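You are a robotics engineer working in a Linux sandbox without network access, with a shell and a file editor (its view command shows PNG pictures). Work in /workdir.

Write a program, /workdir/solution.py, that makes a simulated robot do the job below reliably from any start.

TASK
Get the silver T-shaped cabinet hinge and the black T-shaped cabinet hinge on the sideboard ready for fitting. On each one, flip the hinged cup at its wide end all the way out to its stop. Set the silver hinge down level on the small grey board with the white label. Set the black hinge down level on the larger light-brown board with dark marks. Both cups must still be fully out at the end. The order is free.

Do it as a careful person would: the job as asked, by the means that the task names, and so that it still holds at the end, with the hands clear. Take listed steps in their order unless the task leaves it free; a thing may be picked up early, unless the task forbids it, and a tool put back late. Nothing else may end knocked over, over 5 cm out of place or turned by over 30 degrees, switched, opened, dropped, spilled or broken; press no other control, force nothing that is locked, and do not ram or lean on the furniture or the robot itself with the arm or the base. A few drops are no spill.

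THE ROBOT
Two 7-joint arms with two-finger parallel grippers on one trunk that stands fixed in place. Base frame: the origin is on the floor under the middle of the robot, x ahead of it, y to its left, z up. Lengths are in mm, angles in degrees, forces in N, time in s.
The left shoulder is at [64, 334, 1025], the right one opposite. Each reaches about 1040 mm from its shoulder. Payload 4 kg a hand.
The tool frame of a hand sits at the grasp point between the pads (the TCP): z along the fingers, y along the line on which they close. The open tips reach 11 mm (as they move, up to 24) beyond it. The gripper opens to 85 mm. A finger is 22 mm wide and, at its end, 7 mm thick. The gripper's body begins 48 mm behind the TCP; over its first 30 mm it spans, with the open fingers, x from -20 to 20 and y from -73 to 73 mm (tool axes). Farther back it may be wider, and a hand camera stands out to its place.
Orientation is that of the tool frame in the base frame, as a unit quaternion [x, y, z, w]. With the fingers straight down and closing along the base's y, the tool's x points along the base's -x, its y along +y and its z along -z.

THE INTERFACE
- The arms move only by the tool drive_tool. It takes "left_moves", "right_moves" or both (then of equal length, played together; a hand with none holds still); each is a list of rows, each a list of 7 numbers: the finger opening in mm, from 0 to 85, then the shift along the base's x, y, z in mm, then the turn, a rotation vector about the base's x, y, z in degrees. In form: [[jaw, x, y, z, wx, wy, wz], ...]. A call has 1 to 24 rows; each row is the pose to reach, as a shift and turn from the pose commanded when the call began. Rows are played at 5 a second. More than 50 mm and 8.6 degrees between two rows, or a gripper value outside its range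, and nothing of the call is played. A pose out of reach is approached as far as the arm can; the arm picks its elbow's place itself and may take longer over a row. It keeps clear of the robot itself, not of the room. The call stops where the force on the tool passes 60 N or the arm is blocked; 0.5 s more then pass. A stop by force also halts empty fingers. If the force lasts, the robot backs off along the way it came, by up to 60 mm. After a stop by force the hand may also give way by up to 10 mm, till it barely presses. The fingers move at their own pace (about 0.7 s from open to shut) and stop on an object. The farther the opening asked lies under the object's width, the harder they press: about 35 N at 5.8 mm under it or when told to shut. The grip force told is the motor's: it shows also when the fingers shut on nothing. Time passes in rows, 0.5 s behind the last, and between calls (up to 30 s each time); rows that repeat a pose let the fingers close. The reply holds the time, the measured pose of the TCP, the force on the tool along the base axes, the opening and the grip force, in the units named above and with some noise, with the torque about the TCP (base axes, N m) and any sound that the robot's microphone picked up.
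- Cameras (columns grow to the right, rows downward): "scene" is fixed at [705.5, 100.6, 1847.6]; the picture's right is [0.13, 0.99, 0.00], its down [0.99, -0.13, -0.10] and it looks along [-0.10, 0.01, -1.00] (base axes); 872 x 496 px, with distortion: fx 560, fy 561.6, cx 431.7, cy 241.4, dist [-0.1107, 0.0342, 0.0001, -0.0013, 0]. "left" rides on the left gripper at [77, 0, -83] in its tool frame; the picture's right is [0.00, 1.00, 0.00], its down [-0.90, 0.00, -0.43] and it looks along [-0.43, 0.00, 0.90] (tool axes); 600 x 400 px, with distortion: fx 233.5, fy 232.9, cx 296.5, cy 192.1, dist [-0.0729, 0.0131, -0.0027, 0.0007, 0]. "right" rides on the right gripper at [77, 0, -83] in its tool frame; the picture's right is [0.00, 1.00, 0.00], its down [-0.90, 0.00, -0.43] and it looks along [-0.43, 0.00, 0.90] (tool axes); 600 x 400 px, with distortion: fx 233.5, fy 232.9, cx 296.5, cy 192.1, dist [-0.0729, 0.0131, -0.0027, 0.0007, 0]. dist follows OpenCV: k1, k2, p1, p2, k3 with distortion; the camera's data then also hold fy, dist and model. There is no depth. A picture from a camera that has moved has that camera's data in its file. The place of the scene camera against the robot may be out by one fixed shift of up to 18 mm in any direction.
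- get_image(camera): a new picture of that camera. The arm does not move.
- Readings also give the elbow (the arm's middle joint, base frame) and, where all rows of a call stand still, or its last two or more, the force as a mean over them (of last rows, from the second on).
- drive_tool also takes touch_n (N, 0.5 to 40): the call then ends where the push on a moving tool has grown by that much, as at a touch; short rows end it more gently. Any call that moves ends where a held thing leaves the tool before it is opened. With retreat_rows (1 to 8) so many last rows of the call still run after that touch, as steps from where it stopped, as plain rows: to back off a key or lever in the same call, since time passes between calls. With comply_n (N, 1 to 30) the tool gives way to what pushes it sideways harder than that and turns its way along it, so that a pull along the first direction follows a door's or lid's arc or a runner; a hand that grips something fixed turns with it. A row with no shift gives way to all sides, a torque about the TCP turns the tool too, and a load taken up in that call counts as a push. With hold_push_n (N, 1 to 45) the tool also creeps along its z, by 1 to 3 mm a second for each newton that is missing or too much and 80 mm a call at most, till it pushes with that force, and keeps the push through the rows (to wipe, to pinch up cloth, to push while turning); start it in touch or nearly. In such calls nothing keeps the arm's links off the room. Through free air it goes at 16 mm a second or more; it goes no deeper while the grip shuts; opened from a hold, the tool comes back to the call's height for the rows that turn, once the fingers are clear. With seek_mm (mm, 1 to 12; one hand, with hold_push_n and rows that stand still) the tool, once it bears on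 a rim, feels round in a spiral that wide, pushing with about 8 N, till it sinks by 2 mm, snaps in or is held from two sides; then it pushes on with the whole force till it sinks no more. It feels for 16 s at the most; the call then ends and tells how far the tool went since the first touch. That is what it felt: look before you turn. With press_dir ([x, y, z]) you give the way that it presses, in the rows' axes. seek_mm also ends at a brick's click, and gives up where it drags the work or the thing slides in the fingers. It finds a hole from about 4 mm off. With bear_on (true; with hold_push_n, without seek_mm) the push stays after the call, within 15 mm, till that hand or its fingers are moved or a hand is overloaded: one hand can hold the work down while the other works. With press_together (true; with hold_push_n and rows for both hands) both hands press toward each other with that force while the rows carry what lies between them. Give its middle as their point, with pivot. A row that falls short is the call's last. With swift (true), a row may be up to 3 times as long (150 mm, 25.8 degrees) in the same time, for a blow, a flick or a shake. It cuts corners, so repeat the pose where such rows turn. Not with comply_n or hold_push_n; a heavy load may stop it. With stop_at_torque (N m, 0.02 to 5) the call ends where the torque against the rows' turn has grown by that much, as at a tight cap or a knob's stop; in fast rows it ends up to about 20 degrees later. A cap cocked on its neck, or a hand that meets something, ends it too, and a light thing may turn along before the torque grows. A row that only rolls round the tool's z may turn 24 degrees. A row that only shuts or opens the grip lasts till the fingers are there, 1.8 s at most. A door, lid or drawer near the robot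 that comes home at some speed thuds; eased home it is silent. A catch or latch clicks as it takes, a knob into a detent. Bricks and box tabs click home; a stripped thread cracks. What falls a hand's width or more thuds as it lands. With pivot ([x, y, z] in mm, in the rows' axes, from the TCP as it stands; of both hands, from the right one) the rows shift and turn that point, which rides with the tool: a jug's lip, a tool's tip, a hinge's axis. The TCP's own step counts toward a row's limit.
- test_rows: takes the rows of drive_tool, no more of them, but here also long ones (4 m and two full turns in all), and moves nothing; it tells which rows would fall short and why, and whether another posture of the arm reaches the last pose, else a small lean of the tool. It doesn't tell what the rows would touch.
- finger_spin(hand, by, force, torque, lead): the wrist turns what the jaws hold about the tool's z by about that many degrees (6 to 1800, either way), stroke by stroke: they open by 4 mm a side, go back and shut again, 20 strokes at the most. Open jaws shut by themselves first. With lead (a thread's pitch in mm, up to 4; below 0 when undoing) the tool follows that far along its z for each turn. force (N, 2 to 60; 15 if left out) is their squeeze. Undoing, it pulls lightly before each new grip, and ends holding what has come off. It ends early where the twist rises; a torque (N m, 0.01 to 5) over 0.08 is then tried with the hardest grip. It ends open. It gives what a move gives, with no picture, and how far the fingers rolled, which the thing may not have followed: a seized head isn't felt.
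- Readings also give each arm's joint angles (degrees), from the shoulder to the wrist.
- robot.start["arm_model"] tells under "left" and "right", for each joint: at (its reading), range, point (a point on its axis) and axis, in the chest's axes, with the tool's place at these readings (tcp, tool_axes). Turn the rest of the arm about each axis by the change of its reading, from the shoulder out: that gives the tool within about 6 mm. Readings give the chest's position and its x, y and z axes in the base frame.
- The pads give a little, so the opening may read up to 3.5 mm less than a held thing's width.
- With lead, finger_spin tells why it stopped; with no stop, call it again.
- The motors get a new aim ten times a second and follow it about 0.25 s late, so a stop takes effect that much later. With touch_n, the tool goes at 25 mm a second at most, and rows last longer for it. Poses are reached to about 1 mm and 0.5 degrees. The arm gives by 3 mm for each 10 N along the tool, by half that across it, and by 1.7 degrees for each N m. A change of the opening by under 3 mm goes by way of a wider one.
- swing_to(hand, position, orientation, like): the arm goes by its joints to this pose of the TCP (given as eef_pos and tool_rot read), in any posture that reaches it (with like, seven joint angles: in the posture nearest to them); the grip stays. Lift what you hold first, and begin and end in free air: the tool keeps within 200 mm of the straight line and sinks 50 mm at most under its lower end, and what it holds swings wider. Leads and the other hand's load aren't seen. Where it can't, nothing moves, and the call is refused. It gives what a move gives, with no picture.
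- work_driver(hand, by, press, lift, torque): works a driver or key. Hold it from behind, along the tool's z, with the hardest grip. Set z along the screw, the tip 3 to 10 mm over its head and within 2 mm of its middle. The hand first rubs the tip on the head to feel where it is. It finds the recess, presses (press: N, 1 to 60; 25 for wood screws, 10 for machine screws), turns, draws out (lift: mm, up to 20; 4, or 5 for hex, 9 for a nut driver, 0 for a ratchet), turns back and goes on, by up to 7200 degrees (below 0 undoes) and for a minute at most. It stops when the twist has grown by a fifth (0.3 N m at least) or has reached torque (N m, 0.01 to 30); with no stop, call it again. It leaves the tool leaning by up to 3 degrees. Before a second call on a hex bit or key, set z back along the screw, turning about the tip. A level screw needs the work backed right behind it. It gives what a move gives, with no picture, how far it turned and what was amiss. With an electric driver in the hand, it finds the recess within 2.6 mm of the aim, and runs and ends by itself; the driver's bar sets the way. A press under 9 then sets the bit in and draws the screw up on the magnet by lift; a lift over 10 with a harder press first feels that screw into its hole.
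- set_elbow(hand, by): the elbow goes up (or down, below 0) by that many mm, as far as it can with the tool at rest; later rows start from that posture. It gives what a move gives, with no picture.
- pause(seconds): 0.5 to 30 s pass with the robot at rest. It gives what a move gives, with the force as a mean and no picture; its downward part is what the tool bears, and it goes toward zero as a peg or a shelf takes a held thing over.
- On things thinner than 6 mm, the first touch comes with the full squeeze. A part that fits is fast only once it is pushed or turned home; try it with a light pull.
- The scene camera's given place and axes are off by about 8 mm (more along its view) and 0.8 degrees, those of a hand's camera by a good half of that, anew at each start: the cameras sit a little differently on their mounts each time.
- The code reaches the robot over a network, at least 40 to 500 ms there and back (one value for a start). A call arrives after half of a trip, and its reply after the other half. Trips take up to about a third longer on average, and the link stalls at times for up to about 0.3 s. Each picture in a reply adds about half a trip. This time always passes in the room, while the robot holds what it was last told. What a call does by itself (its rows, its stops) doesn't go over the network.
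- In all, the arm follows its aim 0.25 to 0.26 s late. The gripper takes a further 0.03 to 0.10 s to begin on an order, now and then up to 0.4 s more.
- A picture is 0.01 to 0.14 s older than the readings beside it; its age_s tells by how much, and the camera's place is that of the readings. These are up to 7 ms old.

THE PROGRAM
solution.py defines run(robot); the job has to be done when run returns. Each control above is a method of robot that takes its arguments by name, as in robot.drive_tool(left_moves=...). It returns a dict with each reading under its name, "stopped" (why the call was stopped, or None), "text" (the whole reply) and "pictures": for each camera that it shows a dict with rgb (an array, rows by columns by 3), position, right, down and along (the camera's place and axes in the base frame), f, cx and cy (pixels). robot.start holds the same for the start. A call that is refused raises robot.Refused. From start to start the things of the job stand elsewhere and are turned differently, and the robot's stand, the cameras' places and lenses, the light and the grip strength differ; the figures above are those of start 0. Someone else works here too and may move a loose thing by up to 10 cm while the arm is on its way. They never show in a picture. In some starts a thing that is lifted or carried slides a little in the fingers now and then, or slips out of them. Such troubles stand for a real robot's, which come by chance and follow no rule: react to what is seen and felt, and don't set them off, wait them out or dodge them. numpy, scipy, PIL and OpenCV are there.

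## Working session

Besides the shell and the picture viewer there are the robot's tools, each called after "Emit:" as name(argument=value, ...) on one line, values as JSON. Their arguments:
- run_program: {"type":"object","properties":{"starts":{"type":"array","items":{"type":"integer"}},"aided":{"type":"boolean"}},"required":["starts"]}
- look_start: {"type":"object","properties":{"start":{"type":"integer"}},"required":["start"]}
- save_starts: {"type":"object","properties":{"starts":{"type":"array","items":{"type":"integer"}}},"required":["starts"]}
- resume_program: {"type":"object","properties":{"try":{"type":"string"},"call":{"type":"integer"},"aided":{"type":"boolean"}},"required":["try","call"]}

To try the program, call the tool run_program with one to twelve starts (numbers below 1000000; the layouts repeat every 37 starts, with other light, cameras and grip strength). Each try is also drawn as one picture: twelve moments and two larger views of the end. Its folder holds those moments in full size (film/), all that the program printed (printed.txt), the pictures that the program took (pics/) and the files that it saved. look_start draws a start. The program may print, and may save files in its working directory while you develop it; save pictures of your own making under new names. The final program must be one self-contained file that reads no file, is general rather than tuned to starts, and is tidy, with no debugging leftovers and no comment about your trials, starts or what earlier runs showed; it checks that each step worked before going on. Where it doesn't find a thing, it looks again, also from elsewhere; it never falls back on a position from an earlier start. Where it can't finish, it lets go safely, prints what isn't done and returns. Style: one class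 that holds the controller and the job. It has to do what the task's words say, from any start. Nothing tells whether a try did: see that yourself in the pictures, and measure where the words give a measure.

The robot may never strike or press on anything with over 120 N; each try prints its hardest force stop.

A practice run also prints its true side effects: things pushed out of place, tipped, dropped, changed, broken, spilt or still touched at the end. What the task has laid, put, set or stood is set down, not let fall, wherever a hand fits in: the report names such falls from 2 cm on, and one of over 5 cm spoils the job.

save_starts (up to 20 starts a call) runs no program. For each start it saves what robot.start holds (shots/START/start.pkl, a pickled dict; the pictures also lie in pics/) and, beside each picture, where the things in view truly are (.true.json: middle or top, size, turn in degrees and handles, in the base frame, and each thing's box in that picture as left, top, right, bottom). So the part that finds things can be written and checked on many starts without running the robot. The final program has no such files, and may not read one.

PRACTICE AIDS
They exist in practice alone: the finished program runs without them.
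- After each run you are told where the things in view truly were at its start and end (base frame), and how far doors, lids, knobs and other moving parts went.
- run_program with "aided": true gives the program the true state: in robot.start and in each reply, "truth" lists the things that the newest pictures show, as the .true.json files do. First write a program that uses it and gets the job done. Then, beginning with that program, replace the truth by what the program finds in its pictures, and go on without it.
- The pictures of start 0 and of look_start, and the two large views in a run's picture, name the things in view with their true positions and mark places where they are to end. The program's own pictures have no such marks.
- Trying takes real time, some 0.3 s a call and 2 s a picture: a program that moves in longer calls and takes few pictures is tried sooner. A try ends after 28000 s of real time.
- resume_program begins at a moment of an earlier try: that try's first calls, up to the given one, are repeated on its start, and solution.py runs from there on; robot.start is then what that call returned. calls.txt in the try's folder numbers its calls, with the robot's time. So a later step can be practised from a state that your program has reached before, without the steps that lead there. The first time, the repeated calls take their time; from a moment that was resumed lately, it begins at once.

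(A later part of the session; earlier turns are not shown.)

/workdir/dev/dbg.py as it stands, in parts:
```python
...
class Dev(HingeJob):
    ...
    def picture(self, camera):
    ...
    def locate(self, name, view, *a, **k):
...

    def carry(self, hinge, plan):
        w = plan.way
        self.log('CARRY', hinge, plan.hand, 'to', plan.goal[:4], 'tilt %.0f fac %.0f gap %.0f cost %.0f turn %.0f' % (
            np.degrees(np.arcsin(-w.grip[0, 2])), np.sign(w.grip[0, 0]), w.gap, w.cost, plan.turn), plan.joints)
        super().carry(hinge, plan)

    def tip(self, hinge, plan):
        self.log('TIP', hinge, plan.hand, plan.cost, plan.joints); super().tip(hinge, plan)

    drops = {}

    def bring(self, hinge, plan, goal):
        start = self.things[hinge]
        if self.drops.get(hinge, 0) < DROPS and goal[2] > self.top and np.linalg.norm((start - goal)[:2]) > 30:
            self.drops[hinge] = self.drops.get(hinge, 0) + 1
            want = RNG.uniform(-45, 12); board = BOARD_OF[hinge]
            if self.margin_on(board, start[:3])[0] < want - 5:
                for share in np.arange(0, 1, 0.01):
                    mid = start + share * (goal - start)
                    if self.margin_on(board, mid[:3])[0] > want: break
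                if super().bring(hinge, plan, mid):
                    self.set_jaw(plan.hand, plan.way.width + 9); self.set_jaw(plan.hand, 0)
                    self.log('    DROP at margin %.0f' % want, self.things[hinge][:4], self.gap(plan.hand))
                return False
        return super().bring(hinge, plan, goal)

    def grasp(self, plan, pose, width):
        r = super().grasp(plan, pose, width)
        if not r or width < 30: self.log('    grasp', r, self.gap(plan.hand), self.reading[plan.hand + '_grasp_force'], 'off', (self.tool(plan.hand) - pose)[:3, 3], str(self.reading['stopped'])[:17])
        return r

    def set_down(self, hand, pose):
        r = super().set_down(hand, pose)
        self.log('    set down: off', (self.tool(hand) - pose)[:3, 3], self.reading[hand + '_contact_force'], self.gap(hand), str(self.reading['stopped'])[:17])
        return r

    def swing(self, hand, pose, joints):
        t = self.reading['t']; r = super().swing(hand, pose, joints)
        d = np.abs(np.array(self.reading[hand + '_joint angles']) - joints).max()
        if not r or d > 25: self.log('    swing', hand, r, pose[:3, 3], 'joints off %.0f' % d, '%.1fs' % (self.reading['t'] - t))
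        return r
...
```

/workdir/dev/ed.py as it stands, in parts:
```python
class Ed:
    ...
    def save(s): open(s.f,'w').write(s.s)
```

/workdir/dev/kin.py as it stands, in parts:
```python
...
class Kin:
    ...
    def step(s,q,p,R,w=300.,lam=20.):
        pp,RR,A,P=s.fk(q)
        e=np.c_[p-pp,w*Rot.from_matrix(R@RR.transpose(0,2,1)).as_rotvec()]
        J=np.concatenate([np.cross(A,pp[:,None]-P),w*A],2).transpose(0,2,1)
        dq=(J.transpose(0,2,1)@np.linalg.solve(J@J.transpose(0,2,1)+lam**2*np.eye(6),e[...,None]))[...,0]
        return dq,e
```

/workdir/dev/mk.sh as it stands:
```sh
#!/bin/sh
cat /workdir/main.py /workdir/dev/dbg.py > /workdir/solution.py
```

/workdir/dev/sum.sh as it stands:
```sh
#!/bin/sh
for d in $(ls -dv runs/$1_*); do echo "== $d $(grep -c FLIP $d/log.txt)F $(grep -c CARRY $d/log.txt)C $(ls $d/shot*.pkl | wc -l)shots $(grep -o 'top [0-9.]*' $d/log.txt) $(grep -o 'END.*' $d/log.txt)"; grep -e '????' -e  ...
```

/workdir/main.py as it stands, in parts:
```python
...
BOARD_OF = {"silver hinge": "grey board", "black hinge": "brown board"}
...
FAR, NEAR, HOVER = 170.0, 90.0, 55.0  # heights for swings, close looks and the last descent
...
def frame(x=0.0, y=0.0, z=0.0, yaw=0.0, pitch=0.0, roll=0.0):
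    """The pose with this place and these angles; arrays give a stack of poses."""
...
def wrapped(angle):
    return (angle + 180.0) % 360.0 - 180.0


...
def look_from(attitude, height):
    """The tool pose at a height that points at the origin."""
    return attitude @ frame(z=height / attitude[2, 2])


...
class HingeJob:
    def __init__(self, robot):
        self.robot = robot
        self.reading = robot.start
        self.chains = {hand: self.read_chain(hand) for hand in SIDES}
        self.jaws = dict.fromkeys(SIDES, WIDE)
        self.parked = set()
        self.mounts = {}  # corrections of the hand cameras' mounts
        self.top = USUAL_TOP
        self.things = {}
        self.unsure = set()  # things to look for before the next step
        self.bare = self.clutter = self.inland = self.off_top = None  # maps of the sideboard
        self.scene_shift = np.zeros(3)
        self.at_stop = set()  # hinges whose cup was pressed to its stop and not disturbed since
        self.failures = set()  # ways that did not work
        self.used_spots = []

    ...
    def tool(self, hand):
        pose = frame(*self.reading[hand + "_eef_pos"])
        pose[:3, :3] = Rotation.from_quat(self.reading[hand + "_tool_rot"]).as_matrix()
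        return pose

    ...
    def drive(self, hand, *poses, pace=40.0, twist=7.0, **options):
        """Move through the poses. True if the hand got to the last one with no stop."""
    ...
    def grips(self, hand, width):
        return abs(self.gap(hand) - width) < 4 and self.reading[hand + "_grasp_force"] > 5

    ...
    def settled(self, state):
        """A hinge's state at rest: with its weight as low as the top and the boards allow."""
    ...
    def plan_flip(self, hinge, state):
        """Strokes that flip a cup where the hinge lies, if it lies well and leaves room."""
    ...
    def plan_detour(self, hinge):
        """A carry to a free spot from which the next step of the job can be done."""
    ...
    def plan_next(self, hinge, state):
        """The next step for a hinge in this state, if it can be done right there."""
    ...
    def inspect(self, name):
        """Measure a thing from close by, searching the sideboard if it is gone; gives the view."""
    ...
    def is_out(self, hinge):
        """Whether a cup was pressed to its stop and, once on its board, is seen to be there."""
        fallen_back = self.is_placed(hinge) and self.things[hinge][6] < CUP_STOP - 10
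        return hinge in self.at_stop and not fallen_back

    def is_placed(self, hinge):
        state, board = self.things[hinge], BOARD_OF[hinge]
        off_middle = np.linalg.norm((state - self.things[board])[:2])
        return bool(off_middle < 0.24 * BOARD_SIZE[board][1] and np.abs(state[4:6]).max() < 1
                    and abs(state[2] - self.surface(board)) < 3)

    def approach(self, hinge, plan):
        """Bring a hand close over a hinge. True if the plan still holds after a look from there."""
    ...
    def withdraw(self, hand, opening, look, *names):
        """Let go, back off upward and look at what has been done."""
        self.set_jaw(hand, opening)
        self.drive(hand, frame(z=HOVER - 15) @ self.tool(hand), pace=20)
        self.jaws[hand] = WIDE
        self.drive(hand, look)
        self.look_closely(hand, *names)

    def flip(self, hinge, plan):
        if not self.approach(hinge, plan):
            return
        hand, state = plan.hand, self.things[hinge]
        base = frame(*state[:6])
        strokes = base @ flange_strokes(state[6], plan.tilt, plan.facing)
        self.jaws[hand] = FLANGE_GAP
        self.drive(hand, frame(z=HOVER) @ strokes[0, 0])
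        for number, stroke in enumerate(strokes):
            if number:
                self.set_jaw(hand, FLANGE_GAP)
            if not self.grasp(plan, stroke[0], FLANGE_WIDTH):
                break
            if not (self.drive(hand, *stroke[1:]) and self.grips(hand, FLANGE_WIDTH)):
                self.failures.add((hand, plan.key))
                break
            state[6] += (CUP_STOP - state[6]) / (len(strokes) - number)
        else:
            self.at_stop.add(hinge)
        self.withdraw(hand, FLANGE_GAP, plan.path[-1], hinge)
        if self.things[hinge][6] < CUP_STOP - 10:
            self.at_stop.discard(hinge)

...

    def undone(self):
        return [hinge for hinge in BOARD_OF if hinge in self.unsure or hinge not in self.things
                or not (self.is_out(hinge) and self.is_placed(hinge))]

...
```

```bash
cd /workdir && cat > /tmp/e1.py <<'E'
import sys; sys.path.insert(0,'/workdir')
from dev.ed import Ed
e=Ed()
e.rep('''            *slopes, lift = linprog(weight, -np.c_[x, y, np.ones(len(x))], z - floor, bounds=(None, None)).x
''','''            *slopes, lift = linprog(weight, -np.c_[x, y, np.ones(len(x))], z - floor,
                                    bounds=[(-0.5, 0.5), (-0.5, 0.5), (None, None)]).x
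''')
e.save()
E
python3 /tmp/e1.py; time OMP_NUM_THREADS=1 OPENBLAS_NUM_THREADS=1 python3 -m dev.ev ln sb 'runs/009_*/shot*.pkl' 'runs/010_*/shot*.pkl'
```

```text
Still running in the background as job /tmp/bash_jobs.1000/828372848600 (pid 3753).
```

```bash
cat /tmp/bash_jobs.1000/828372848600/std*
```

```text
real	11m23.520s
user	16m39.720s
sys	3m15.688s
bla board open l 26/26 sure [0.88 0.92 0.99] rms [0.7 0.6 0.4 1.3] cupmin -4 t 0.6
bla table open l 38/38 sure [0.91 0.93 0.98] rms [0.6 0.4 0.4 1.1] cupmin -3 t 0.4
bla table shut l 58/58 sure [0.87 0.92 0.97] rms [1.  0.7 0.4 0.6] cupmin -3 t 0.2
sil board open l 33/33 sure [0.71 0.82 0.88] rms [1.1 1.3 0.5 2.4] cupmin -8 t 2.3
sil table open l 29/29 sure [0.79 0.86 0.91] rms [0.9 0.4 0.5 1.9] cupmin -5 t 1.8
sil table shut l 42/42 sure [0.72 0.82 0.94] rms [0.7 0.7 0.4 0. ] cupmin -0 t 1.3
neg 23 accepted ['010_start9:06'] [0.64 0.64 0.65 0.65 0.65 0.66 0.71 0.77]
```

```bash
cd /workdir && sh dev/mk.sh && grep -n "^DROPS\|^CRUTCH" solution.py
```

```text
1266:CRUTCH = False
1267:DROPS = 2
```

Emit:
run_program(starts=[13,14,15,16,19,38,39,40], aided=true)

```text
start 13: the program ran to its end; ended at 421 s after 187 calls; force stops 0; side effects: none; picture: runs/012_start13/film.png
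truly, at the start (base frame, mm): cup hinge cup middle [490.0, 68.0, 927.0], turned to -0.0 degrees (shut 0.0, open 100.0); cup hinge middle [532.0, 35.0, 927.0], turned -38.0 degrees; board coupon middle [644.0, 132.0, 929.0], turned 76.0 degrees; cup hinge cup middle [686.0, -71.0, 927.0], turned to -0.0 degrees (shut 0.0, open 100.0); cup hinge middle [681.0, -124.0, 927.0], turned -95.0 degrees; rough beech front middle [845.0, -73.0, 930.0], turned 115.0 degrees; left case latch middle [537.0, -497.0, 934.0], turned to 100.0 degrees (shut 0.0, open 100.0)
truly, at the end (base frame, mm): cup hinge cup middle [639.0, 168.0, 962.0], turned to 98.8 degrees (shut 0.0, open 100.0); cup hinge middle [644.0, 119.0, 945.0], turned -84.0 degrees; board coupon middle [645.0, 132.0, 929.0], turned 76.0 degrees; cup hinge cup middle [855.0, -68.0, 964.0], turned to 99.7 degrees (shut 0.0, open 100.0); cup hinge middle [808.0, -81.0, 947.0], turned -165.0 degrees; rough beech front middle [845.0, -73.0, 930.0], turned 115.0 degrees
truly, parts that move: cup hinge cup turns from 0 (shut) to 100 (open) degrees: -0 at the start, -0 to 73.3 on the way, 73.3 at the end; cup hinge cup turns from 0 (shut) to 100 (open) degrees: -0 at the start, -0 to -0 on the way, 0 at the end; left case latch turns from 0 (shut) to 100 (open) degrees: 100 at the start, 100 to 100 on the way, 100 at the end; cup hinge cup turns from 0 (shut) to 100 (open) degrees: 37.1 at the start, 37.1 to 37.1 on the way, 37.1 at the end; cup hinge cup turns from 0 (shut) to 100 (open) degrees: 37.1 at the start, 37.1 to 37.1 on the way, 37.1 at the end; cup hinge cup turns from 0 (shut) to 100 (open) degrees: 73.3 at the start, 73.3 to 73.3 on the way, 73.3 at the end; cup hinge cup turns from 0 (shut) to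 100 (open) degrees: 73.3 at the start, 73.3 to 73.3 on the way, 73.3 at the end; cup hinge cup turns from 0 (shut) to 100 (open) degrees: 100 at the start, 100 to 100 on the way, 100 at the end

start 14: the program ran to its end; ended at 559 s after 290 calls; force stops 0; side effects: none; picture: runs/012_start14/film.png
truly, at the start (base frame, mm): cup hinge cup middle [481.0, 123.0, 927.0], turned to -0.0 degrees (shut 0.0, open 100.0); cup hinge middle [529.0, 102.0, 927.0], turned -24.0 degrees; board coupon middle [528.0, -110.0, 929.0], turned 146.0 degrees; cup hinge cup middle [740.0, -181.0, 927.0], turned to -0.0 degrees (shut 0.0, open 100.0); cup hinge middle [699.0, -214.0, 927.0], turned -143.0 degrees; rough beech front middle [793.0, 145.0, 930.0], turned -74.0 degrees; left case latch middle [587.0, -497.0, 934.0], turned to 100.0 degrees (shut 0.0, open 100.0)
truly, at the end (base frame, mm): cup hinge cup middle [496.0, -88.0, 962.0], turned to 99.8 degrees (shut 0.0, open 100.0); cup hinge middle [537.0, -116.0, 945.0], turned -34.0 degrees; board coupon middle [528.0, -110.0, 929.0], turned 146.0 degrees; cup hinge cup middle [829.0, 136.0, 964.0], turned to 99.5 degrees (shut 0.0, open 100.0); cup hinge middle [781.0, 148.0, 947.0], turned 166.0 degrees; rough beech front middle [793.0, 144.0, 930.0], turned -74.0 degrees
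truly, parts that move: cup hinge cup turns from 0 (shut) to 100 (open) degrees: -0 at the start, -0 to -0 on the way, -0 at the end; cup hinge cup turns from 0 (shut) to 100 (open) degrees: -0 at the start, -0 to -0 on the way, -0 at the end; left case latch turns from 0 (shut) to 100 (open) degrees: 100 at the start, 100 to 100 on the way, 100 at the end; cup hinge cup turns from 0 (shut) to 100 (open) degrees: -0 at the start, -0 to -0 on the way, -0 at the end; cup hinge cup turns from 0 (shut) to 100 (open) degrees: 0 at the start, 0 to 0 on the way, -0 at the end; cup hinge cup turns from 0 (shut) to 100 (open) degrees: 36.5 at the start, 36.5 to 36.5 on the way, 36.5 at the end; cup hinge cup turns from 0 (shut) to 100 (open) degrees: 36.6 at the start, 36.6 to 36.6 on the way, 36.6 at the end; cup hinge cup turns from 0 (shut) to 100 (open) degrees: 73.2 at the start, 73.2 to 73.2 on the way, 73.2 at the end

start 15: the program ran to its end; ended at 506 s after 218 calls; force stops 0; side effects: none; picture: runs/012_start15/film.png
truly, at the start (base frame, mm): cup hinge cup middle [484.0, 207.0, 927.0], turned to -0.0 degrees (shut 0.0, open 100.0); cup hinge middle [475.0, 155.0, 927.0], turned -100.0 degrees; board coupon middle [588.0, 218.0, 929.0], turned 137.0 degrees; cup hinge cup middle [485.0, -170.0, 927.0], turned to -0.0 degrees (shut 0.0, open 100.0); cup hinge middle [535.0, -187.0, 927.0], turned -18.0 degrees; rough beech front middle [659.0, 30.0, 930.0], turned -166.0 degrees; left case latch middle [587.0, -497.0, 934.0], turned to 100.0 degrees (shut 0.0, open 100.0)
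truly, at the end (base frame, mm): cup hinge cup middle [612.0, 193.0, 962.0], turned to 100.0 degrees (shut 0.0, open 100.0); cup hinge middle [576.0, 227.0, 945.0], turned 137.0 degrees; board coupon middle [588.0, 218.0, 929.0], turned 137.0 degrees; cup hinge cup middle [626.0, 22.0, 964.0], turned to 98.3 degrees (shut 0.0, open 100.0); cup hinge middle [674.0, 34.0, 947.0], turned 15.0 degrees; rough beech front middle [659.0, 30.0, 930.0], turned -166.0 degrees
truly, parts that move: cup hinge cup turns from 0 (shut) to 100 (open) degrees: -0 at the start, -0 to -0 on the way, 0 at the end; cup hinge cup turns from 0 (shut) to 100 (open) degrees: -0 at the start, -0 to -0 on the way, 0 at the end; left case latch turns from 0 (shut) to 100 (open) degrees: 100 at the start, 100 to 100 on the way, 100 at the end; cup hinge cup turns from 0 (shut) to 100 (open) degrees: -0 at the start, -0 to -0 on the way, -0 at the end; cup hinge cup turns from 0 (shut) to 100 (open) degrees: -0 at the start, -0 to -0 on the way, -0 at the end; cup hinge cup turns from 0 (shut) to 100 (open) degrees: -0 at the start, -0 to -0 on the way, -0 at the end; cup hinge cup turns from 0 (shut) to 100 (open) degrees: -0 at the start, -0 to -0 on the way, -0 at the end; cup hinge cup turns from 0 (shut) to 100 (open) degrees: 0 at the start, 0 to 0 on the way, 0 at the end

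start 16: the program ran to its end; ended at 470 s after 209 calls; force stops 0; side effects: none; picture: runs/012_start16/film.png
truly, at the start (base frame, mm): cup hinge cup middle [573.0, 8.0, 927.0], turned to -0.0 degrees (shut 0.0, open 100.0); cup hinge middle [523.0, -8.0, 927.0], turned -162.0 degrees; board coupon middle [566.0, -258.0, 929.0], turned -133.0 degrees; cup hinge cup middle [674.0, -328.0, 927.0], turned to -0.0 degrees (shut 0.0, open 100.0); cup hinge middle [676.0, -381.0, 927.0], turned -88.0 degrees; rough beech front middle [822.0, -334.0, 930.0], turned -142.0 degrees; left case latch middle [587.0, -547.0, 934.0], turned to 100.0 degrees (shut 0.0, open 100.0)
truly, at the end (base frame, mm): cup hinge cup middle [590.0, -230.0, 962.0], turned to 99.2 degrees (shut 0.0, open 100.0); cup hinge middle [556.0, -267.0, 945.0], turned -133.0 degrees; board coupon middle [565.0, -258.0, 929.0], turned -133.0 degrees; cup hinge cup middle [857.0, -324.0, 964.0], turned to 99.2 degrees (shut 0.0, open 100.0); cup hinge middle [809.0, -338.0, 947.0], turned -164.0 degrees; rough beech front middle [822.0, -334.0, 930.0], turned -142.0 degrees
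truly, parts that move: cup hinge cup turns from 0 (shut) to 100 (open) degrees: -0 at the start, -0 to -0 on the way, 0 at the end; cup hinge cup turns from 0 (shut) to 100 (open) degrees: -0 at the start, -0 to -0 on the way, -0 at the end; left case latch turns from 0 (shut) to 100 (open) degrees: 100 at the start, 100 to 100 on the way, 100 at the end; tool case lid turns from 180 (shut) to 0 (open) degrees: -0 at the start, -0 to -0 on the way, -0 at the end; right case latch turns from 0 (shut) to 100 (open) degrees: 100 at the start, 100 to 100 on the way, 100 at the end; cup hinge cup turns from 0 (shut) to 100 (open) degrees: 37.3 at the start, 37.3 to 37.4 on the way, 37.4 at the end; cup hinge cup turns from 0 (shut) to 100 (open) degrees: 37.4 at the start, 37.4 to 37.4 on the way, 37.4 at the end; cup hinge cup turns from 0 (shut) to 100 (open) degrees: 74.3 at the start, 74.3 to 74.3 on the way, 74.3 at the end

start 19: the program ran to its end; ended at 397 s after 202 calls; force stops 0; side effects: none; picture: runs/012_start19/film.png
truly, at the start (base frame, mm): cup hinge cup middle [528.0, 331.0, 927.0], turned to -0.0 degrees (shut 0.0, open 100.0); cup hinge middle [549.0, 283.0, 927.0], turned -67.0 degrees; board coupon middle [530.0, 127.0, 929.0], turned -70.0 degrees; cup hinge cup middle [618.0, -72.0, 927.0], turned to -0.0 degrees (shut 0.0, open 100.0); cup hinge middle [568.0, -91.0, 927.0], turned -159.0 degrees; rough beech front middle [837.0, 74.0, 930.0], turned -30.0 degrees
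truly, at the end (base frame, mm): cup hinge cup middle [518.0, 161.0, 962.0], turned to 99.0 degrees (shut 0.0, open 100.0); cup hinge middle [535.0, 115.0, 945.0], turned -70.0 degrees; board coupon middle [530.0, 127.0, 929.0], turned -70.0 degrees; cup hinge cup middle [868.0, 93.0, 964.0], turned to 99.8 degrees (shut 0.0, open 100.0); cup hinge middle [826.0, 67.0, 947.0], turned -149.0 degrees; rough beech front middle [837.0, 74.0, 930.0], turned -30.0 degrees
truly, parts that move: cup hinge cup turns from 0 (shut) to 100 (open) degrees: -0 at the start, -0 to -0 on the way, -0 at the end; cup hinge cup turns from 0 (shut) to 100 (open) degrees: -0 at the start, -0 to -0 on the way, -0 at the end; cup hinge cup turns from 0 (shut) to 100 (open) degrees: -0 at the start, -0 to -0 on the way, -0 at the end; cup hinge cup turns from 0 (shut) to 100 (open) degrees: 36.3 at the start, 36.3 to 36.4 on the way, 36.4 at the end; cup hinge cup turns from 0 (shut) to 100 (open) degrees: 36.4 at the start, 36.4 to 36.4 on the way, 36.4 at the end; cup hinge cup turns from 0 (shut) to 100 (open) degrees: 36.4 at the start, 36.4 to 36.4 on the way, 36.4 at the end; cup hinge cup turns from 0 (shut) to 100 (open) degrees: 75.7 at the start, 75.7 to 75.7 on the way, 75.7 at the end; cup hinge cup turns from 0 (shut) to 100 (open) degrees: 75.7 at the start, 75.7 to 75.7 on the way, 75.7 at the end

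start 38: the program ran to its end; ended at 404 s after 212 calls; force stops 0; side effects: none; picture: runs/012_start38/film.png
truly, at the start (base frame, mm): cup hinge cup middle [487.0, 149.0, 927.0], turned to -0.0 degrees (shut 0.0, open 100.0); cup hinge middle [451.0, 111.0, 927.0], turned -134.0 degrees; board coupon middle [601.0, -165.0, 929.0], turned -5.0 degrees; cup hinge cup middle [455.0, -107.0, 927.0], turned to -0.0 degrees (shut 0.0, open 100.0); cup hinge middle [465.0, -159.0, 927.0], turned -79.0 degrees; rough beech front middle [847.0, -190.0, 930.0], turned 8.0 degrees
truly, at the end (base frame, mm): cup hinge cup middle [638.0, -167.0, 962.0], turned to 99.3 degrees (shut 0.0, open 100.0); cup hinge middle [589.0, -163.0, 945.0], turned 175.0 degrees; board coupon middle [601.0, -165.0, 929.0], turned -5.0 degrees; cup hinge cup middle [883.0, -185.0, 964.0], turned to 99.8 degrees (shut 0.0, open 100.0); cup hinge middle [834.0, -192.0, 947.0], turned -172.0 degrees; rough beech front middle [847.0, -190.0, 930.0], turned 8.0 degrees
truly, parts that move: cup hinge cup turns from 0 (shut) to 100 (open) degrees: -0 at the start, -0 to -0 on the way, -0 at the end; cup hinge cup turns from 0 (shut) to 100 (open) degrees: -0 at the start, -0 to -0 on the way, -0 at the end; left case latch turns from 0 (shut) to 100 (open) degrees: 100 at the start, 100 to 100 on the way, 100 at the end; cup hinge cup turns from 0 (shut) to 100 (open) degrees: -0 at the start, -0 to -0 on the way, 0 at the end; cup hinge cup turns from 0 (shut) to 100 (open) degrees: 36.4 at the start, 36.4 to 36.5 on the way, 36.5 at the end; cup hinge cup turns from 0 (shut) to 100 (open) degrees: 74.3 at the start, 74.3 to 74.3 on the way, 74.3 at the end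; cup hinge cup turns from 0 (shut) to 100 (open) degrees: 74.3 at the start, 74.3 to 74.3 on the way, 74.3 at the end; cup hinge cup turns from 0 (shut) to 100 (open) degrees: 100 at the start, 100 to 100 on the way, 100 at the end

start 39: the program ran to its end; ended at 422 s after 212 calls; force stops 0; side effects: none; picture: runs/012_start39/film.png
truly, at the start (base frame, mm): cup hinge cup middle [587.0, 340.0, 927.0], turned to -0.0 degrees (shut 0.0, open 100.0); cup hinge middle [633.0, 314.0, 927.0], turned -30.0 degrees; board coupon middle [580.0, -54.0, 929.0], turned 60.0 degrees; cup hinge cup middle [671.0, 74.0, 927.0], turned to -0.0 degrees (shut 0.0, open 100.0); cup hinge middle [625.0, 48.0, 927.0], turned -150.0 degrees; rough beech front middle [710.0, 192.0, 930.0], turned -3.0 degrees
truly, at the end (base frame, mm): cup hinge cup middle [587.0, -20.0, 962.0], turned to 100.0 degrees (shut 0.0, open 100.0); cup hinge middle [578.0, -69.0, 945.0], turned -100.0 degrees; board coupon middle [580.0, -54.0, 929.0], turned 60.0 degrees; cup hinge cup middle [746.0, 203.0, 964.0], turned to 99.2 degrees (shut 0.0, open 100.0); cup hinge middle [698.0, 188.0, 947.0], turned -163.0 degrees; rough beech front middle [710.0, 192.0, 930.0], turned -3.0 degrees
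truly, parts that move: cup hinge cup turns from 0 (shut) to 100 (open) degrees: -0 at the start, -0 to 73.1 on the way, 73.1 at the end; cup hinge cup turns from 0 (shut) to 100 (open) degrees: -0 at the start, -0 to -0 on the way, -0 at the end; left case latch turns from 0 (shut) to 100 (open) degrees: 100 at the start, 100 to 100 on the way, 100 at the end; cup hinge cup turns from 0 (shut) to 100 (open) degrees: 0 at the start, 0 to 100 on the way, 100 at the end; cup hinge cup turns from 0 (shut) to 100 (open) degrees: 36.6 at the start, 36.6 to 36.9 on the way, 36.9 at the end; cup hinge cup turns from 0 (shut) to 100 (open) degrees: 36.8 at the start, 36.8 to 36.8 on the way, 36.8 at the end; cup hinge cup turns from 0 (shut) to 100 (open) degrees: 73 at the start, 73 to 73.1 on the way, 73.1 at the end; cup hinge cup turns from 0 (shut) to 100 (open) degrees: 73.1 at the start, 73.1 to 73.1 on the way, 73.1 at the end

start 40: the program ran to its end; ended at 457 s after 234 calls; force stops 0; side effects: none; picture: runs/012_start40/film.png
truly, at the start (base frame, mm): cup hinge cup middle [788.0, 263.0, 927.0], turned to -0.0 degrees (shut 0.0, open 100.0); cup hinge middle [820.0, 221.0, 927.0], turned -52.0 degrees; board coupon middle [678.0, -210.0, 929.0], turned 105.0 degrees; cup hinge cup middle [636.0, 79.0, 927.0], turned to -0.0 degrees (shut 0.0, open 100.0); cup hinge middle [640.0, 26.0, 927.0], turned -86.0 degrees; rough beech front middle [912.0, -155.0, 930.0], turned -22.0 degrees
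truly, at the end (base frame, mm): cup hinge cup middle [681.0, -174.0, 962.0], turned to 100.0 degrees (shut 0.0, open 100.0); cup hinge middle [676.0, -224.0, 945.0], turned -95.0 degrees; board coupon middle [678.0, -210.0, 929.0], turned 105.0 degrees; cup hinge cup middle [949.0, -142.0, 964.0], turned to 98.9 degrees (shut 0.0, open 100.0); cup hinge middle [902.0, -158.0, 947.0], turned -162.0 degrees; rough beech front middle [912.0, -155.0, 930.0], turned -22.0 degrees
truly, parts that move: cup hinge cup turns from 0 (shut) to 100 (open) degrees: -0 at the start, -0 to -0 on the way, -0 at the end; cup hinge cup turns from 0 (shut) to 100 (open) degrees: -0 at the start, -0 to -0 on the way, -0 at the end; left case latch turns from 0 (shut) to 100 (open) degrees: 100 at the start, 100 to 100 on the way, 100 at the end; cup hinge cup turns from 0 (shut) to 100 (open) degrees: -0 at the start, -0 to -0 on the way, -0 at the end; cup hinge cup turns from 0 (shut) to 100 (open) degrees: -0 at the start, -0 to -0 on the way, -0 at the end; cup hinge cup turns from 0 (shut) to 100 (open) degrees: 0 at the start, 0 to 0 on the way, -0 at the end; cup hinge cup turns from 0 (shut) to 100 (open) degrees: 36.6 at the start, 36.6 to 36.7 on the way, 36.7 at the end; cup hinge cup turns from 0 (shut) to 100 (open) degrees: 36.8 at the start, 36.8 to 36.8 on the way, 36.8 at the end
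```

```bash
cd /workdir; sh dev/sum.sh 012 175 | grep -v "DROP at"; grep -c DROP runs/012_*/log.txt | tr '\n' ' '; grep TIP runs/012_*/log.txt | cut -c1-100
```

```text
== runs/012_start13 2F 6C 25shots top 920.4 END real 569 cpu 83
[ 343.1 #154]     grasp False 12.9 23.4 off [-0.4  1.   1.5] None
   !! #171 drive_tool t=383.5 stopped in row 1 (right hand): the held thing left the tool; the comma []
== runs/012_start14 3F 10C 41shots top 919.9 END real 763 cpu 110
[ 124.5 #38]     grasp False 23.8 26.7 off [-1.4 -0.7  2.5] None
   !! #76 drive_tool t=186.7 stopped in row 11 (left hand): the held thing left the tool; the comma []
   !! #207 drive_tool t=412.4 stopped in row 8 (left hand): the held thing left the tool; the comman []
[ 418.0 #213]   shot28 black hinge: [708.1 123.1 921.4 109.2   0.  -10.8  99.4] 0.00 v1.0 wide 0.98 v1.0  err [ 0.6 -2.  -0.6] -0.8 cup 0 TILT 13.0
[ 431.6 #219]   shot29 black hinge: [707.8 122.7 921.4 109.2   0.  -10.7 100. ] 0.95 v1.0   err [ 0.4 -1.6 -0.6] -0.8 cup 1 TILT 13.0
[ 443.1 #225]   shot30 brown board: None 0.00 v0.3 wide 0.00 v0.3  ???? true [793. 145. 920. -74.   0.   0.   0.]
[ 458.6 #233]   shot31 black hinge: [706.9 119.9 921.4 110.2   0.  -10.7 100. ] 0.97 v1.0   err [ 0.2 -2.5 -0.6] -0.8 cup 1 TILT 12.0
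[ 477.3 #243]   shot33 black hinge: [706.5 120.2 921.4 110.8   0.  -10.7 100. ] 0.97 v1.0   err [ 0.6 -2.2 -0.6] -0.2 cup 1 TILT 12.0
[ 488.7 #249]   shot34 brown board: None 0.00 v0.3 wide 0.00 v0.3  ???? true [793. 144. 920. -74.   0.   0.   0.]
[ 502.6 #257]   shot35 black hinge: [708.3 121.5 921.4 110.1   0.  -10.7 100. ] 0.98 v1.0   err [ 0.  -1.7 -0.6] -0.9 cup 1 TILT 13.0
[ 519.8 #267]   shot37 black hinge: [708.1 120.9 921.4 110.8   0.  -10.8  99.2] 0.98 v1.0   err [-0.5 -1.3 -0.6] -0.2 cup -0 TILT 13.0
== runs/012_start15 3F 7C 30shots top 920.5 END real 642 cpu 86
[ 242.6 #93]   shot14 silver hinge: [601.7 115.1 928.1 138.3   9.6   0.  100. ] 0.99 v1.0   err [-0.9 -0.6  2.1] 0.3 cup 0 TILT 10.0
[ 252.2 #99]   shot15 silver hinge: [601.7 115.2 928.1 138.    9.6   0.  100. ] 0.96 v1.0   err [-0.8 -0.6  2.1] -0.0 cup 0 TILT 10.0
[ 274.6 #111]   shot16 silver hinge: [615.5 143.9 929.  136.  -21.3   0.  100. ] 0.52 v1.0 wide 0.97 v1.0  err [ 4.1 -1.4 -6. ] -1.0 cup 0 TILT 22.0
[ 290.1 #117]   shot17 silver hinge: [615.4 143.4 929.  136.6 -21.3   0.  100. ] 0.98 v1.0   err [ 3.8 -1.  -6. ] -0.4 cup 0 TILT 22.0
   !! #164 drive_tool t=384.8 stopped in row 8 (right hand): the held thing left the tool; the comma []
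== runs/012_start16 2F 7C 29shots top 920.8 END real 639 cpu 104
[ 157.7 #56]     grasp False 0.0 28.8 off [-0.7  2.1 -1.1] None
[ 163.7 #61]   shot10 silver hinge: None 0.00 v1.0 wide 0.60 v1.0  ???? true [ 515.9  -92.3  920.  -103.     0.     0.   100. ]
[ 416.8 #180]   shot24 black hinge: [ 738.9 -282.8  922.5 -155.8    0.    12.6   99.9] 0.38 v1.0 wide 0.96 v1.0  err [-0.5  1.2  0.5] 1.2 cup 1 TILT 14.0
[ 430.6 #186]   shot25 black hinge: [ 738.5 -282.3  922.3 -155.4    0.    10.7   99.9] 0.96 v1.0   err [-0.4  0.5  0.3] 1.6 cup 1 TILT 14.0
== runs/012_start19 3F 6C 28shots top 919.9 END real 568 cpu 97
[  92.3 #31]     grasp False 0.0 35.0 off [1.9 1.  2.4] None
[ 346.9 #173]   shot23 black hinge: [726.9  29.2 921.4 157.1   0.  -10.7 100. ] 0.97 v1.0   err [ 0.5 -0.9 -0.6] -0.9 cup 0 TILT 11.0
[ 354.3 #179]   shot24 black hinge: [727.5  28.9 921.2 156.9   0.   -9.4 100. ] 0.97 v1.0   err [-0.2 -0.9 -0.8] -1.1 cup 0 TILT 11.0
== runs/012_start38 4F 6C 30shots top 919.6 END real 568 cpu 88
[ 108.7 #42]     grasp False 0.0 24.1 off [-0.3  1.6  2.9] None
[ 220.7 #107]   shot16 silver hinge: [ 559.3 -103.7  920.4 -175.1    0.     6.    99.4] 0.00 v1.0 wide 0.92 v1.0  err [-0.3  0.9 -0.6] -0.1 cup 0 TILT 7.0
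[ 232.8 #113]   shot17 silver hinge: [ 559.4 -103.7  920.4 -175.1    0.     6.    99.9] 0.88 v1.0   err [-0.3  0.9 -0.6] -0.1 cup 1 TILT 7.0
   !! #177 drive_tool t=350.8 stopped in row 7 (right hand): the held thing left the tool; the comma []
== runs/012_start39 2F 7C 29shots top 920.9 END real 581 cpu 87
[ 196.1 #88]     grasp False 0.1 30.1 off [ 0.6 -0.4  0.1] None
[ 314.2 #151]   shot20 black hinge: [ 572.4  190.   941.  -125.1   15.6   87.2  100. ] 0.00 v1.0 wide 0.93 v0.9  err [ 0.4  7.5 11. ] -0.1 cup 0 ???? true [ 566.5  194.6  930.
[ 330.8 #157]   shot21 black hinge: [ 572.   190.1  941.  -126.    15.6   87.2  100. ] 0.87 v1.0   err [ 0.5  7.1 11. ] -1.0 cup 0 ???? true [ 566.5  194.6  930.  -125.    87.
[ 344.4 #165]   shot22 black hinge: [ 577.9  187.3  922.3 -121.6    0.     9.6   98. ] 0.87 v1.0   err [-0.8  0.7  0.3] 0.4 cup -2 TILT 12.0
[ 352.6 #171]   shot23 black hinge: [ 576.8  185.7  922.3 -121.3    0.     9.9   94.3] 0.87 v1.0   err [1.2 0.6 0.3] 0.7 cup -5 TILT 12.0
[ 371.1 #183]   shot24 black hinge: [ 571.8  182.1  922.1 -126.9    0.     8.6   98.2] 0.32 v1.0 wide 0.93 v1.0  err [-0.2  2.4  0.1] 0.1 cup -1 TILT 10.0
[ 383.6 #189]   shot25 black hinge: [ 569.8  181.7  922.1 -126.7    0.     8.6   94.1] 0.87 v1.0   err [1.4 1.  0.1] 0.3 cup -5 TILT 10.0
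== runs/012_start40 3F 7C 31shots top 919.9 END real 621 cpu 105
[ 344.8 #173]   shot22 black hinge: [ 789.4  -75.8  940.  -128.3   15.6   87.2  100. ] 0.00 v1.0 wide 1.00 v1.0  err [ 0.8  7.6 10. ] -1.3 cup 0 ???? true [ 783.8  -70.6  930.
[ 363.6 #179]   shot23 black hinge: [ 789.6  -76.   940.  -128.1   15.6   87.2  100. ] 1.00 v1.0   err [ 0.8  7.9 10. ] -1.1 cup 0 ???? true [ 783.8  -70.6  930.  -127.    87.
[ 378.8 #187]   shot24 black hinge: [ 804.1  -84.1  921.3 -133.5    0.    10.7  100. ] 0.34 v1.0 wide 0.99 v1.0  err [-0.4  1.1 -0.7] 0.5 cup 0 TILT 13.0
[ 391.7 #193]   shot25 black hinge: [ 803.3  -84.6  921.3 -133.4    0.    10.7  100. ] 0.97 v1.0   err [ 0.5  0.9 -0.7] 0.6 cup 0 TILT 13.0
[ 410.1 #205]   shot26 black hinge: [ 795.8  -88.7  921.  -126.3    0.     8.5  100. ] 0.51 v1.0 wide 0.97 v1.0  err [ 0.2  1.5 -1. ] 0.7 cup 1 TILT 10.0
[ 422.7 #211]   shot27 black hinge: [ 795.2  -88.9  921.  -127.1    0.     8.4  100. ] 1.00 v1.0   err [ 0.8  1.  -1. ] -0.1 cup 1 TILT 10.0
runs/012_start13/log.txt:3 runs/012_start14/log.txt:3 runs/012_start15/log.txt:3 runs/012_start16/log.txt:3 runs/012_start19/log.txt:3 runs/012_start38/log.txt:3 runs/012_start39/log.txt:3 runs/012_start40/log.txt:4 runs/012_start39/log.txt:[ 314.2 #151] TIP black hinge left 0.0 [ 17.1  22.2   0.1  70.2  -0.   87.5
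runs/012_start40/log.txt:[ 344.8 #173] TIP black hinge right 10.0 [  5.1  35.9  -9.9  61.9 -23.7  53
```

```bash
cd /workdir && grep -B5 -A3 'grasp False' runs/012_start13/log.txt | cut -c1-180; echo; grep -B3 -A3 'grasp False' runs/012_start14/log.txt | cut -c1-180; echo;  grep -B2 -A4 'grasp False' runs/012_start16/log.txt | cut -c1-180; OMP_NUM_THREADS=1 python3 -m dev.show v.png 012_start16:10:s 012_start14:30:w
```

```text
[ 302.0 #135]     grasp True 17.0 23.9 off [1.2 0.2 1.8] None
[ 308.2 #138]     DROP at margin -6 [ 769.9  -95.4  956.4 -119.6] 0.2
[ 314.8 #144]   shot19 black hinge: [725.1 -96.6 920.4 -69.8 100. ] 0.00 v1.0 wide 0.99 v1.0  err [0.9 0.2 0.4] 0.2 cup 0
[ 314.8 #144] CARRY black hinge left to [816.1 -70.1 940.4 -25. ] tilt -42 fac 1 gap 42 cost 14 turn 45 [ 18.8  40.3 -10.6  55.2 -26.   56.1  53.9]
[ 336.2 #151]   shot20 black hinge: [724.2 -95.2 920.4 -70.1  98.4] 0.98 v1.0   err [-0.7 -0.1  0.4] -0.1 cup -1
[ 343.1 #154]     grasp False 12.9 23.4 off [-0.4  1.   1.5] None
[ 349.5 #159]   shot21 black hinge: [ 682.5 -117.6  920.4 -161.9   99.4] 0.23 v1.0 wide 0.97 v1.0  err [-0.9 -2.   0.4] -0.9 cup -0
[ 349.5 #159] CARRY black hinge right to [ 844.   -72.5  940.4 -165. ] tilt 42 fac -1 gap 42 cost 10 turn -3 [ -0.7  16.3 -29.3  96.3  25.7  29.3 -24.5]
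[ 371.0 #166]   shot22 black hinge: [ 681.7 -120.1  920.4 -161.6  100. ] 0.94 v1.0   err [0.7 0.1 0.4] -0.6 cup 0

[  95.2 #29] top 919.9 shift [  8.5 -22.6   0. ] {'right': array([ 7.6, -2.9, -0.8, -0. , -0.6,  0.2]), 'left': array([-3.6,  2.4,  9.6, -0.3,  0. , -0.3])}
[  95.2 #29] FLIP silver hinge left -20 1 [29.1 19.6  0.  74.3 -0.  86.  -5.8]
[ 113.4 #35]   shot8 silver hinge: [517.3 108.  919.9 -23.1   0. ] 0.79 v1.0 wide 0.82 v1.0  err [-0.2  0.7 -0.1] 0.9 cup 0
[ 124.5 #38]     grasp False 23.8 26.7 off [-1.4 -0.7  2.5] None
[ 129.9 #43]   shot9 silver hinge: [520.2 152.1 919.9  65.3   0. ] 0.36 v1.0 wide 0.93 v1.0  err [ 0.2 -0.4 -0.1] -0.7 cup 0
[ 129.9 #43] FLIP silver hinge left -20 1 [ 23.7  17.2  -0.1  77.8   0.   85.  -89. ]
[ 143.9 #49]   shot10 silver hinge: [519.6 151.3 919.9  66.    0. ] 0.91 v1.0   err [-0.8 -0.2 -0.1] -0.0 cup 0

[ 129.5 #46] CARRY silver hinge right to [ 565.4 -257.8  938.8 -133. ] tilt -0 fac -1 gap 42 cost 0 turn 28 [ 38.   30.4   0.4  57.3  -0.2  92.3 -18.2]
[ 150.5 #53]   shot9 silver hinge: [ 536.6   -5.8  920.8 -160.6  100. ] 0.94 v1.0   err [-0.3  0.1  0.8] 0.4 cup 0
[ 157.7 #56]     grasp False 0.0 28.8 off [-0.7  2.1 -1.1] None
[ 163.7 #61]   shot10 silver hinge: None 0.00 v1.0 wide 0.60 v1.0  ???? true [ 515.9  -92.3  920.  -103.     0.     0.   100. ]
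[ 183.1 #66]   shot11 silver hinge: [ 515.6  -92.   920.8 -103.1  100. ] 0.00 v1.0 wide 0.99 v1.0  err [-0.3 -0.4  0.8] -0.1 cup 0
[ 183.1 #66] CARRY silver hinge right to [ 565.4 -257.8  938.8 -133. ] tilt -0 fac -1 gap 42 cost 0 turn -30 [30.9 20.6 -0.  72.7  0.  86.6 46. ]
[ 195.4 #71]   shot12 silver hinge: [ 515.7  -92.1  920.8 -103.2  100. ] 0.99 v1.0   err [-0.2 -0.2  0.8] -0.2 cup 0
```

View /workdir/v.png

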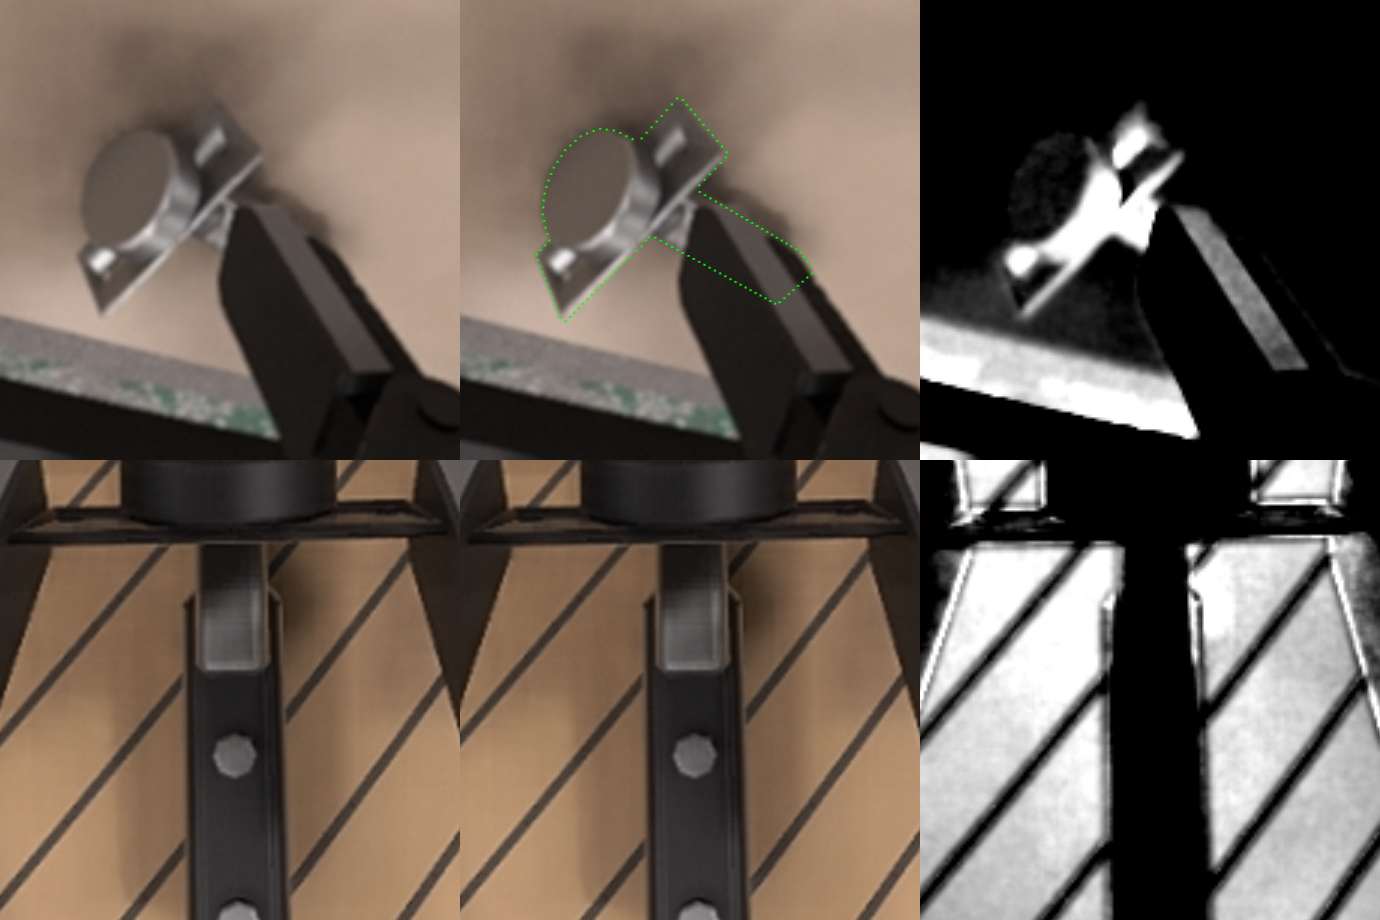

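```bash
cd /workdir && cat > /tmp/e1.py <<'E'
import sys; sys.path.insert(0,'/workdir')
from dev.ed import Ed
e=Ed()
e.cut("    def carry(self, hinge, plan):","    def undone",'''    def carry(self, hinge, plan):
        hand, way, board, goal = plan.hand, plan.way, BOARD_OF[hinge], plan.goal.copy()
        spot = self.things[board]
        if not self.approach(hinge, plan):
            return
        start = self.things[hinge]
        goal[3] = start[3] + plan.turn + wrapped(goal[3] - start[3] - plan.turn)
        grip = frame(*start[:6]) @ way.grip
        self.jaws[hand] = way.gap
        self.drive(hand, frame(z=HOVER) @ grip)
        delivered = False
        if self.grasp(plan, grip, way.width):
            arrived = self.bring(hinge, plan, goal)
            if arrived and goal[2] > self.top:
                found = self.locate(board, self.picture(hand), spot, 130)
                if found is not None and np.linalg.norm(found[:2] - spot[:2]) > 3:
                    self.things[board] = found
                    goal[:2] += found[:2] - spot[:2]
                    arrived = self.bring(hinge, plan, goal)
            if not arrived and self.grips(hand, way.width):
                self.failures.add((hand, plan.key))
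                self.bring(hinge, plan, start)
            self.things[hinge] = self.settled(self.things[hinge])
            delivered = self.grips(hand, way.width)
            if delivered:
                self.set_down(hand, frame(*self.things[hinge][:6]) @ way.grip)
            else:
                self.drive(hand, frame(z=25) @ self.tool(hand))
        if not delivered:
            self.jolted.add(hinge)
        look = frame(*self.things[hinge][:4]) @ look_from(way.attitude, NEAR)
        self.withdraw(hand, way.gap, look, hinge, *[board] * self.is_placed(hinge))

    def set_down(self, hand, pose):
        """Lower a held hinge to the pose, and on until it bears on what is under it."""
        if self.drive(hand, frame(z=9) @ pose, pace=4, touch_n=8):
            self.drive(hand, frame(z=-25) @ pose, pace=1.2, touch_n=7)

    def prepare(self, hinge):
        """Work on a hinge step by step until it is done or no step is left."""
        for _ in range(14):
            for name in (hinge, BOARD_OF[hinge]):
                if name in self.unsure:
                    self.inspect(name)
            if self.is_out(hinge) and self.is_placed(hinge):
                plan = hinge in self.jolted and self.plan_flip(hinge, self.things[hinge])
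            else:
                plan = self.plan_next(hinge, self.things[hinge]) or self.plan_detour(hinge)
            if not plan:
                return
            plan.step(hinge, plan)

''')
e.rep('''        hand, state = plan.hand, self.things[hinge]
        base = frame(*state[:6])
        strokes''','''        self.jolted.discard(hinge)
        hand, state = plan.hand, self.things[hinge]
        base = frame(*state[:6])
        strokes''')
e.rep('''        self.at_stop = set()  # hinges whose cup was pressed to its stop and not disturbed since
''','''        self.at_stop = set()  # hinges whose cup was pressed to its stop
        self.jolted = set()  # hinges that fell or were fumbled since
''')
e.save()
e=Ed('/workdir/dev/dbg.py')
e.rep("DROPS = 2","DROPS = 1")
e.save()
E
python3 /tmp/e1.py; sh dev/mk.sh
```

```text
(no output)
```

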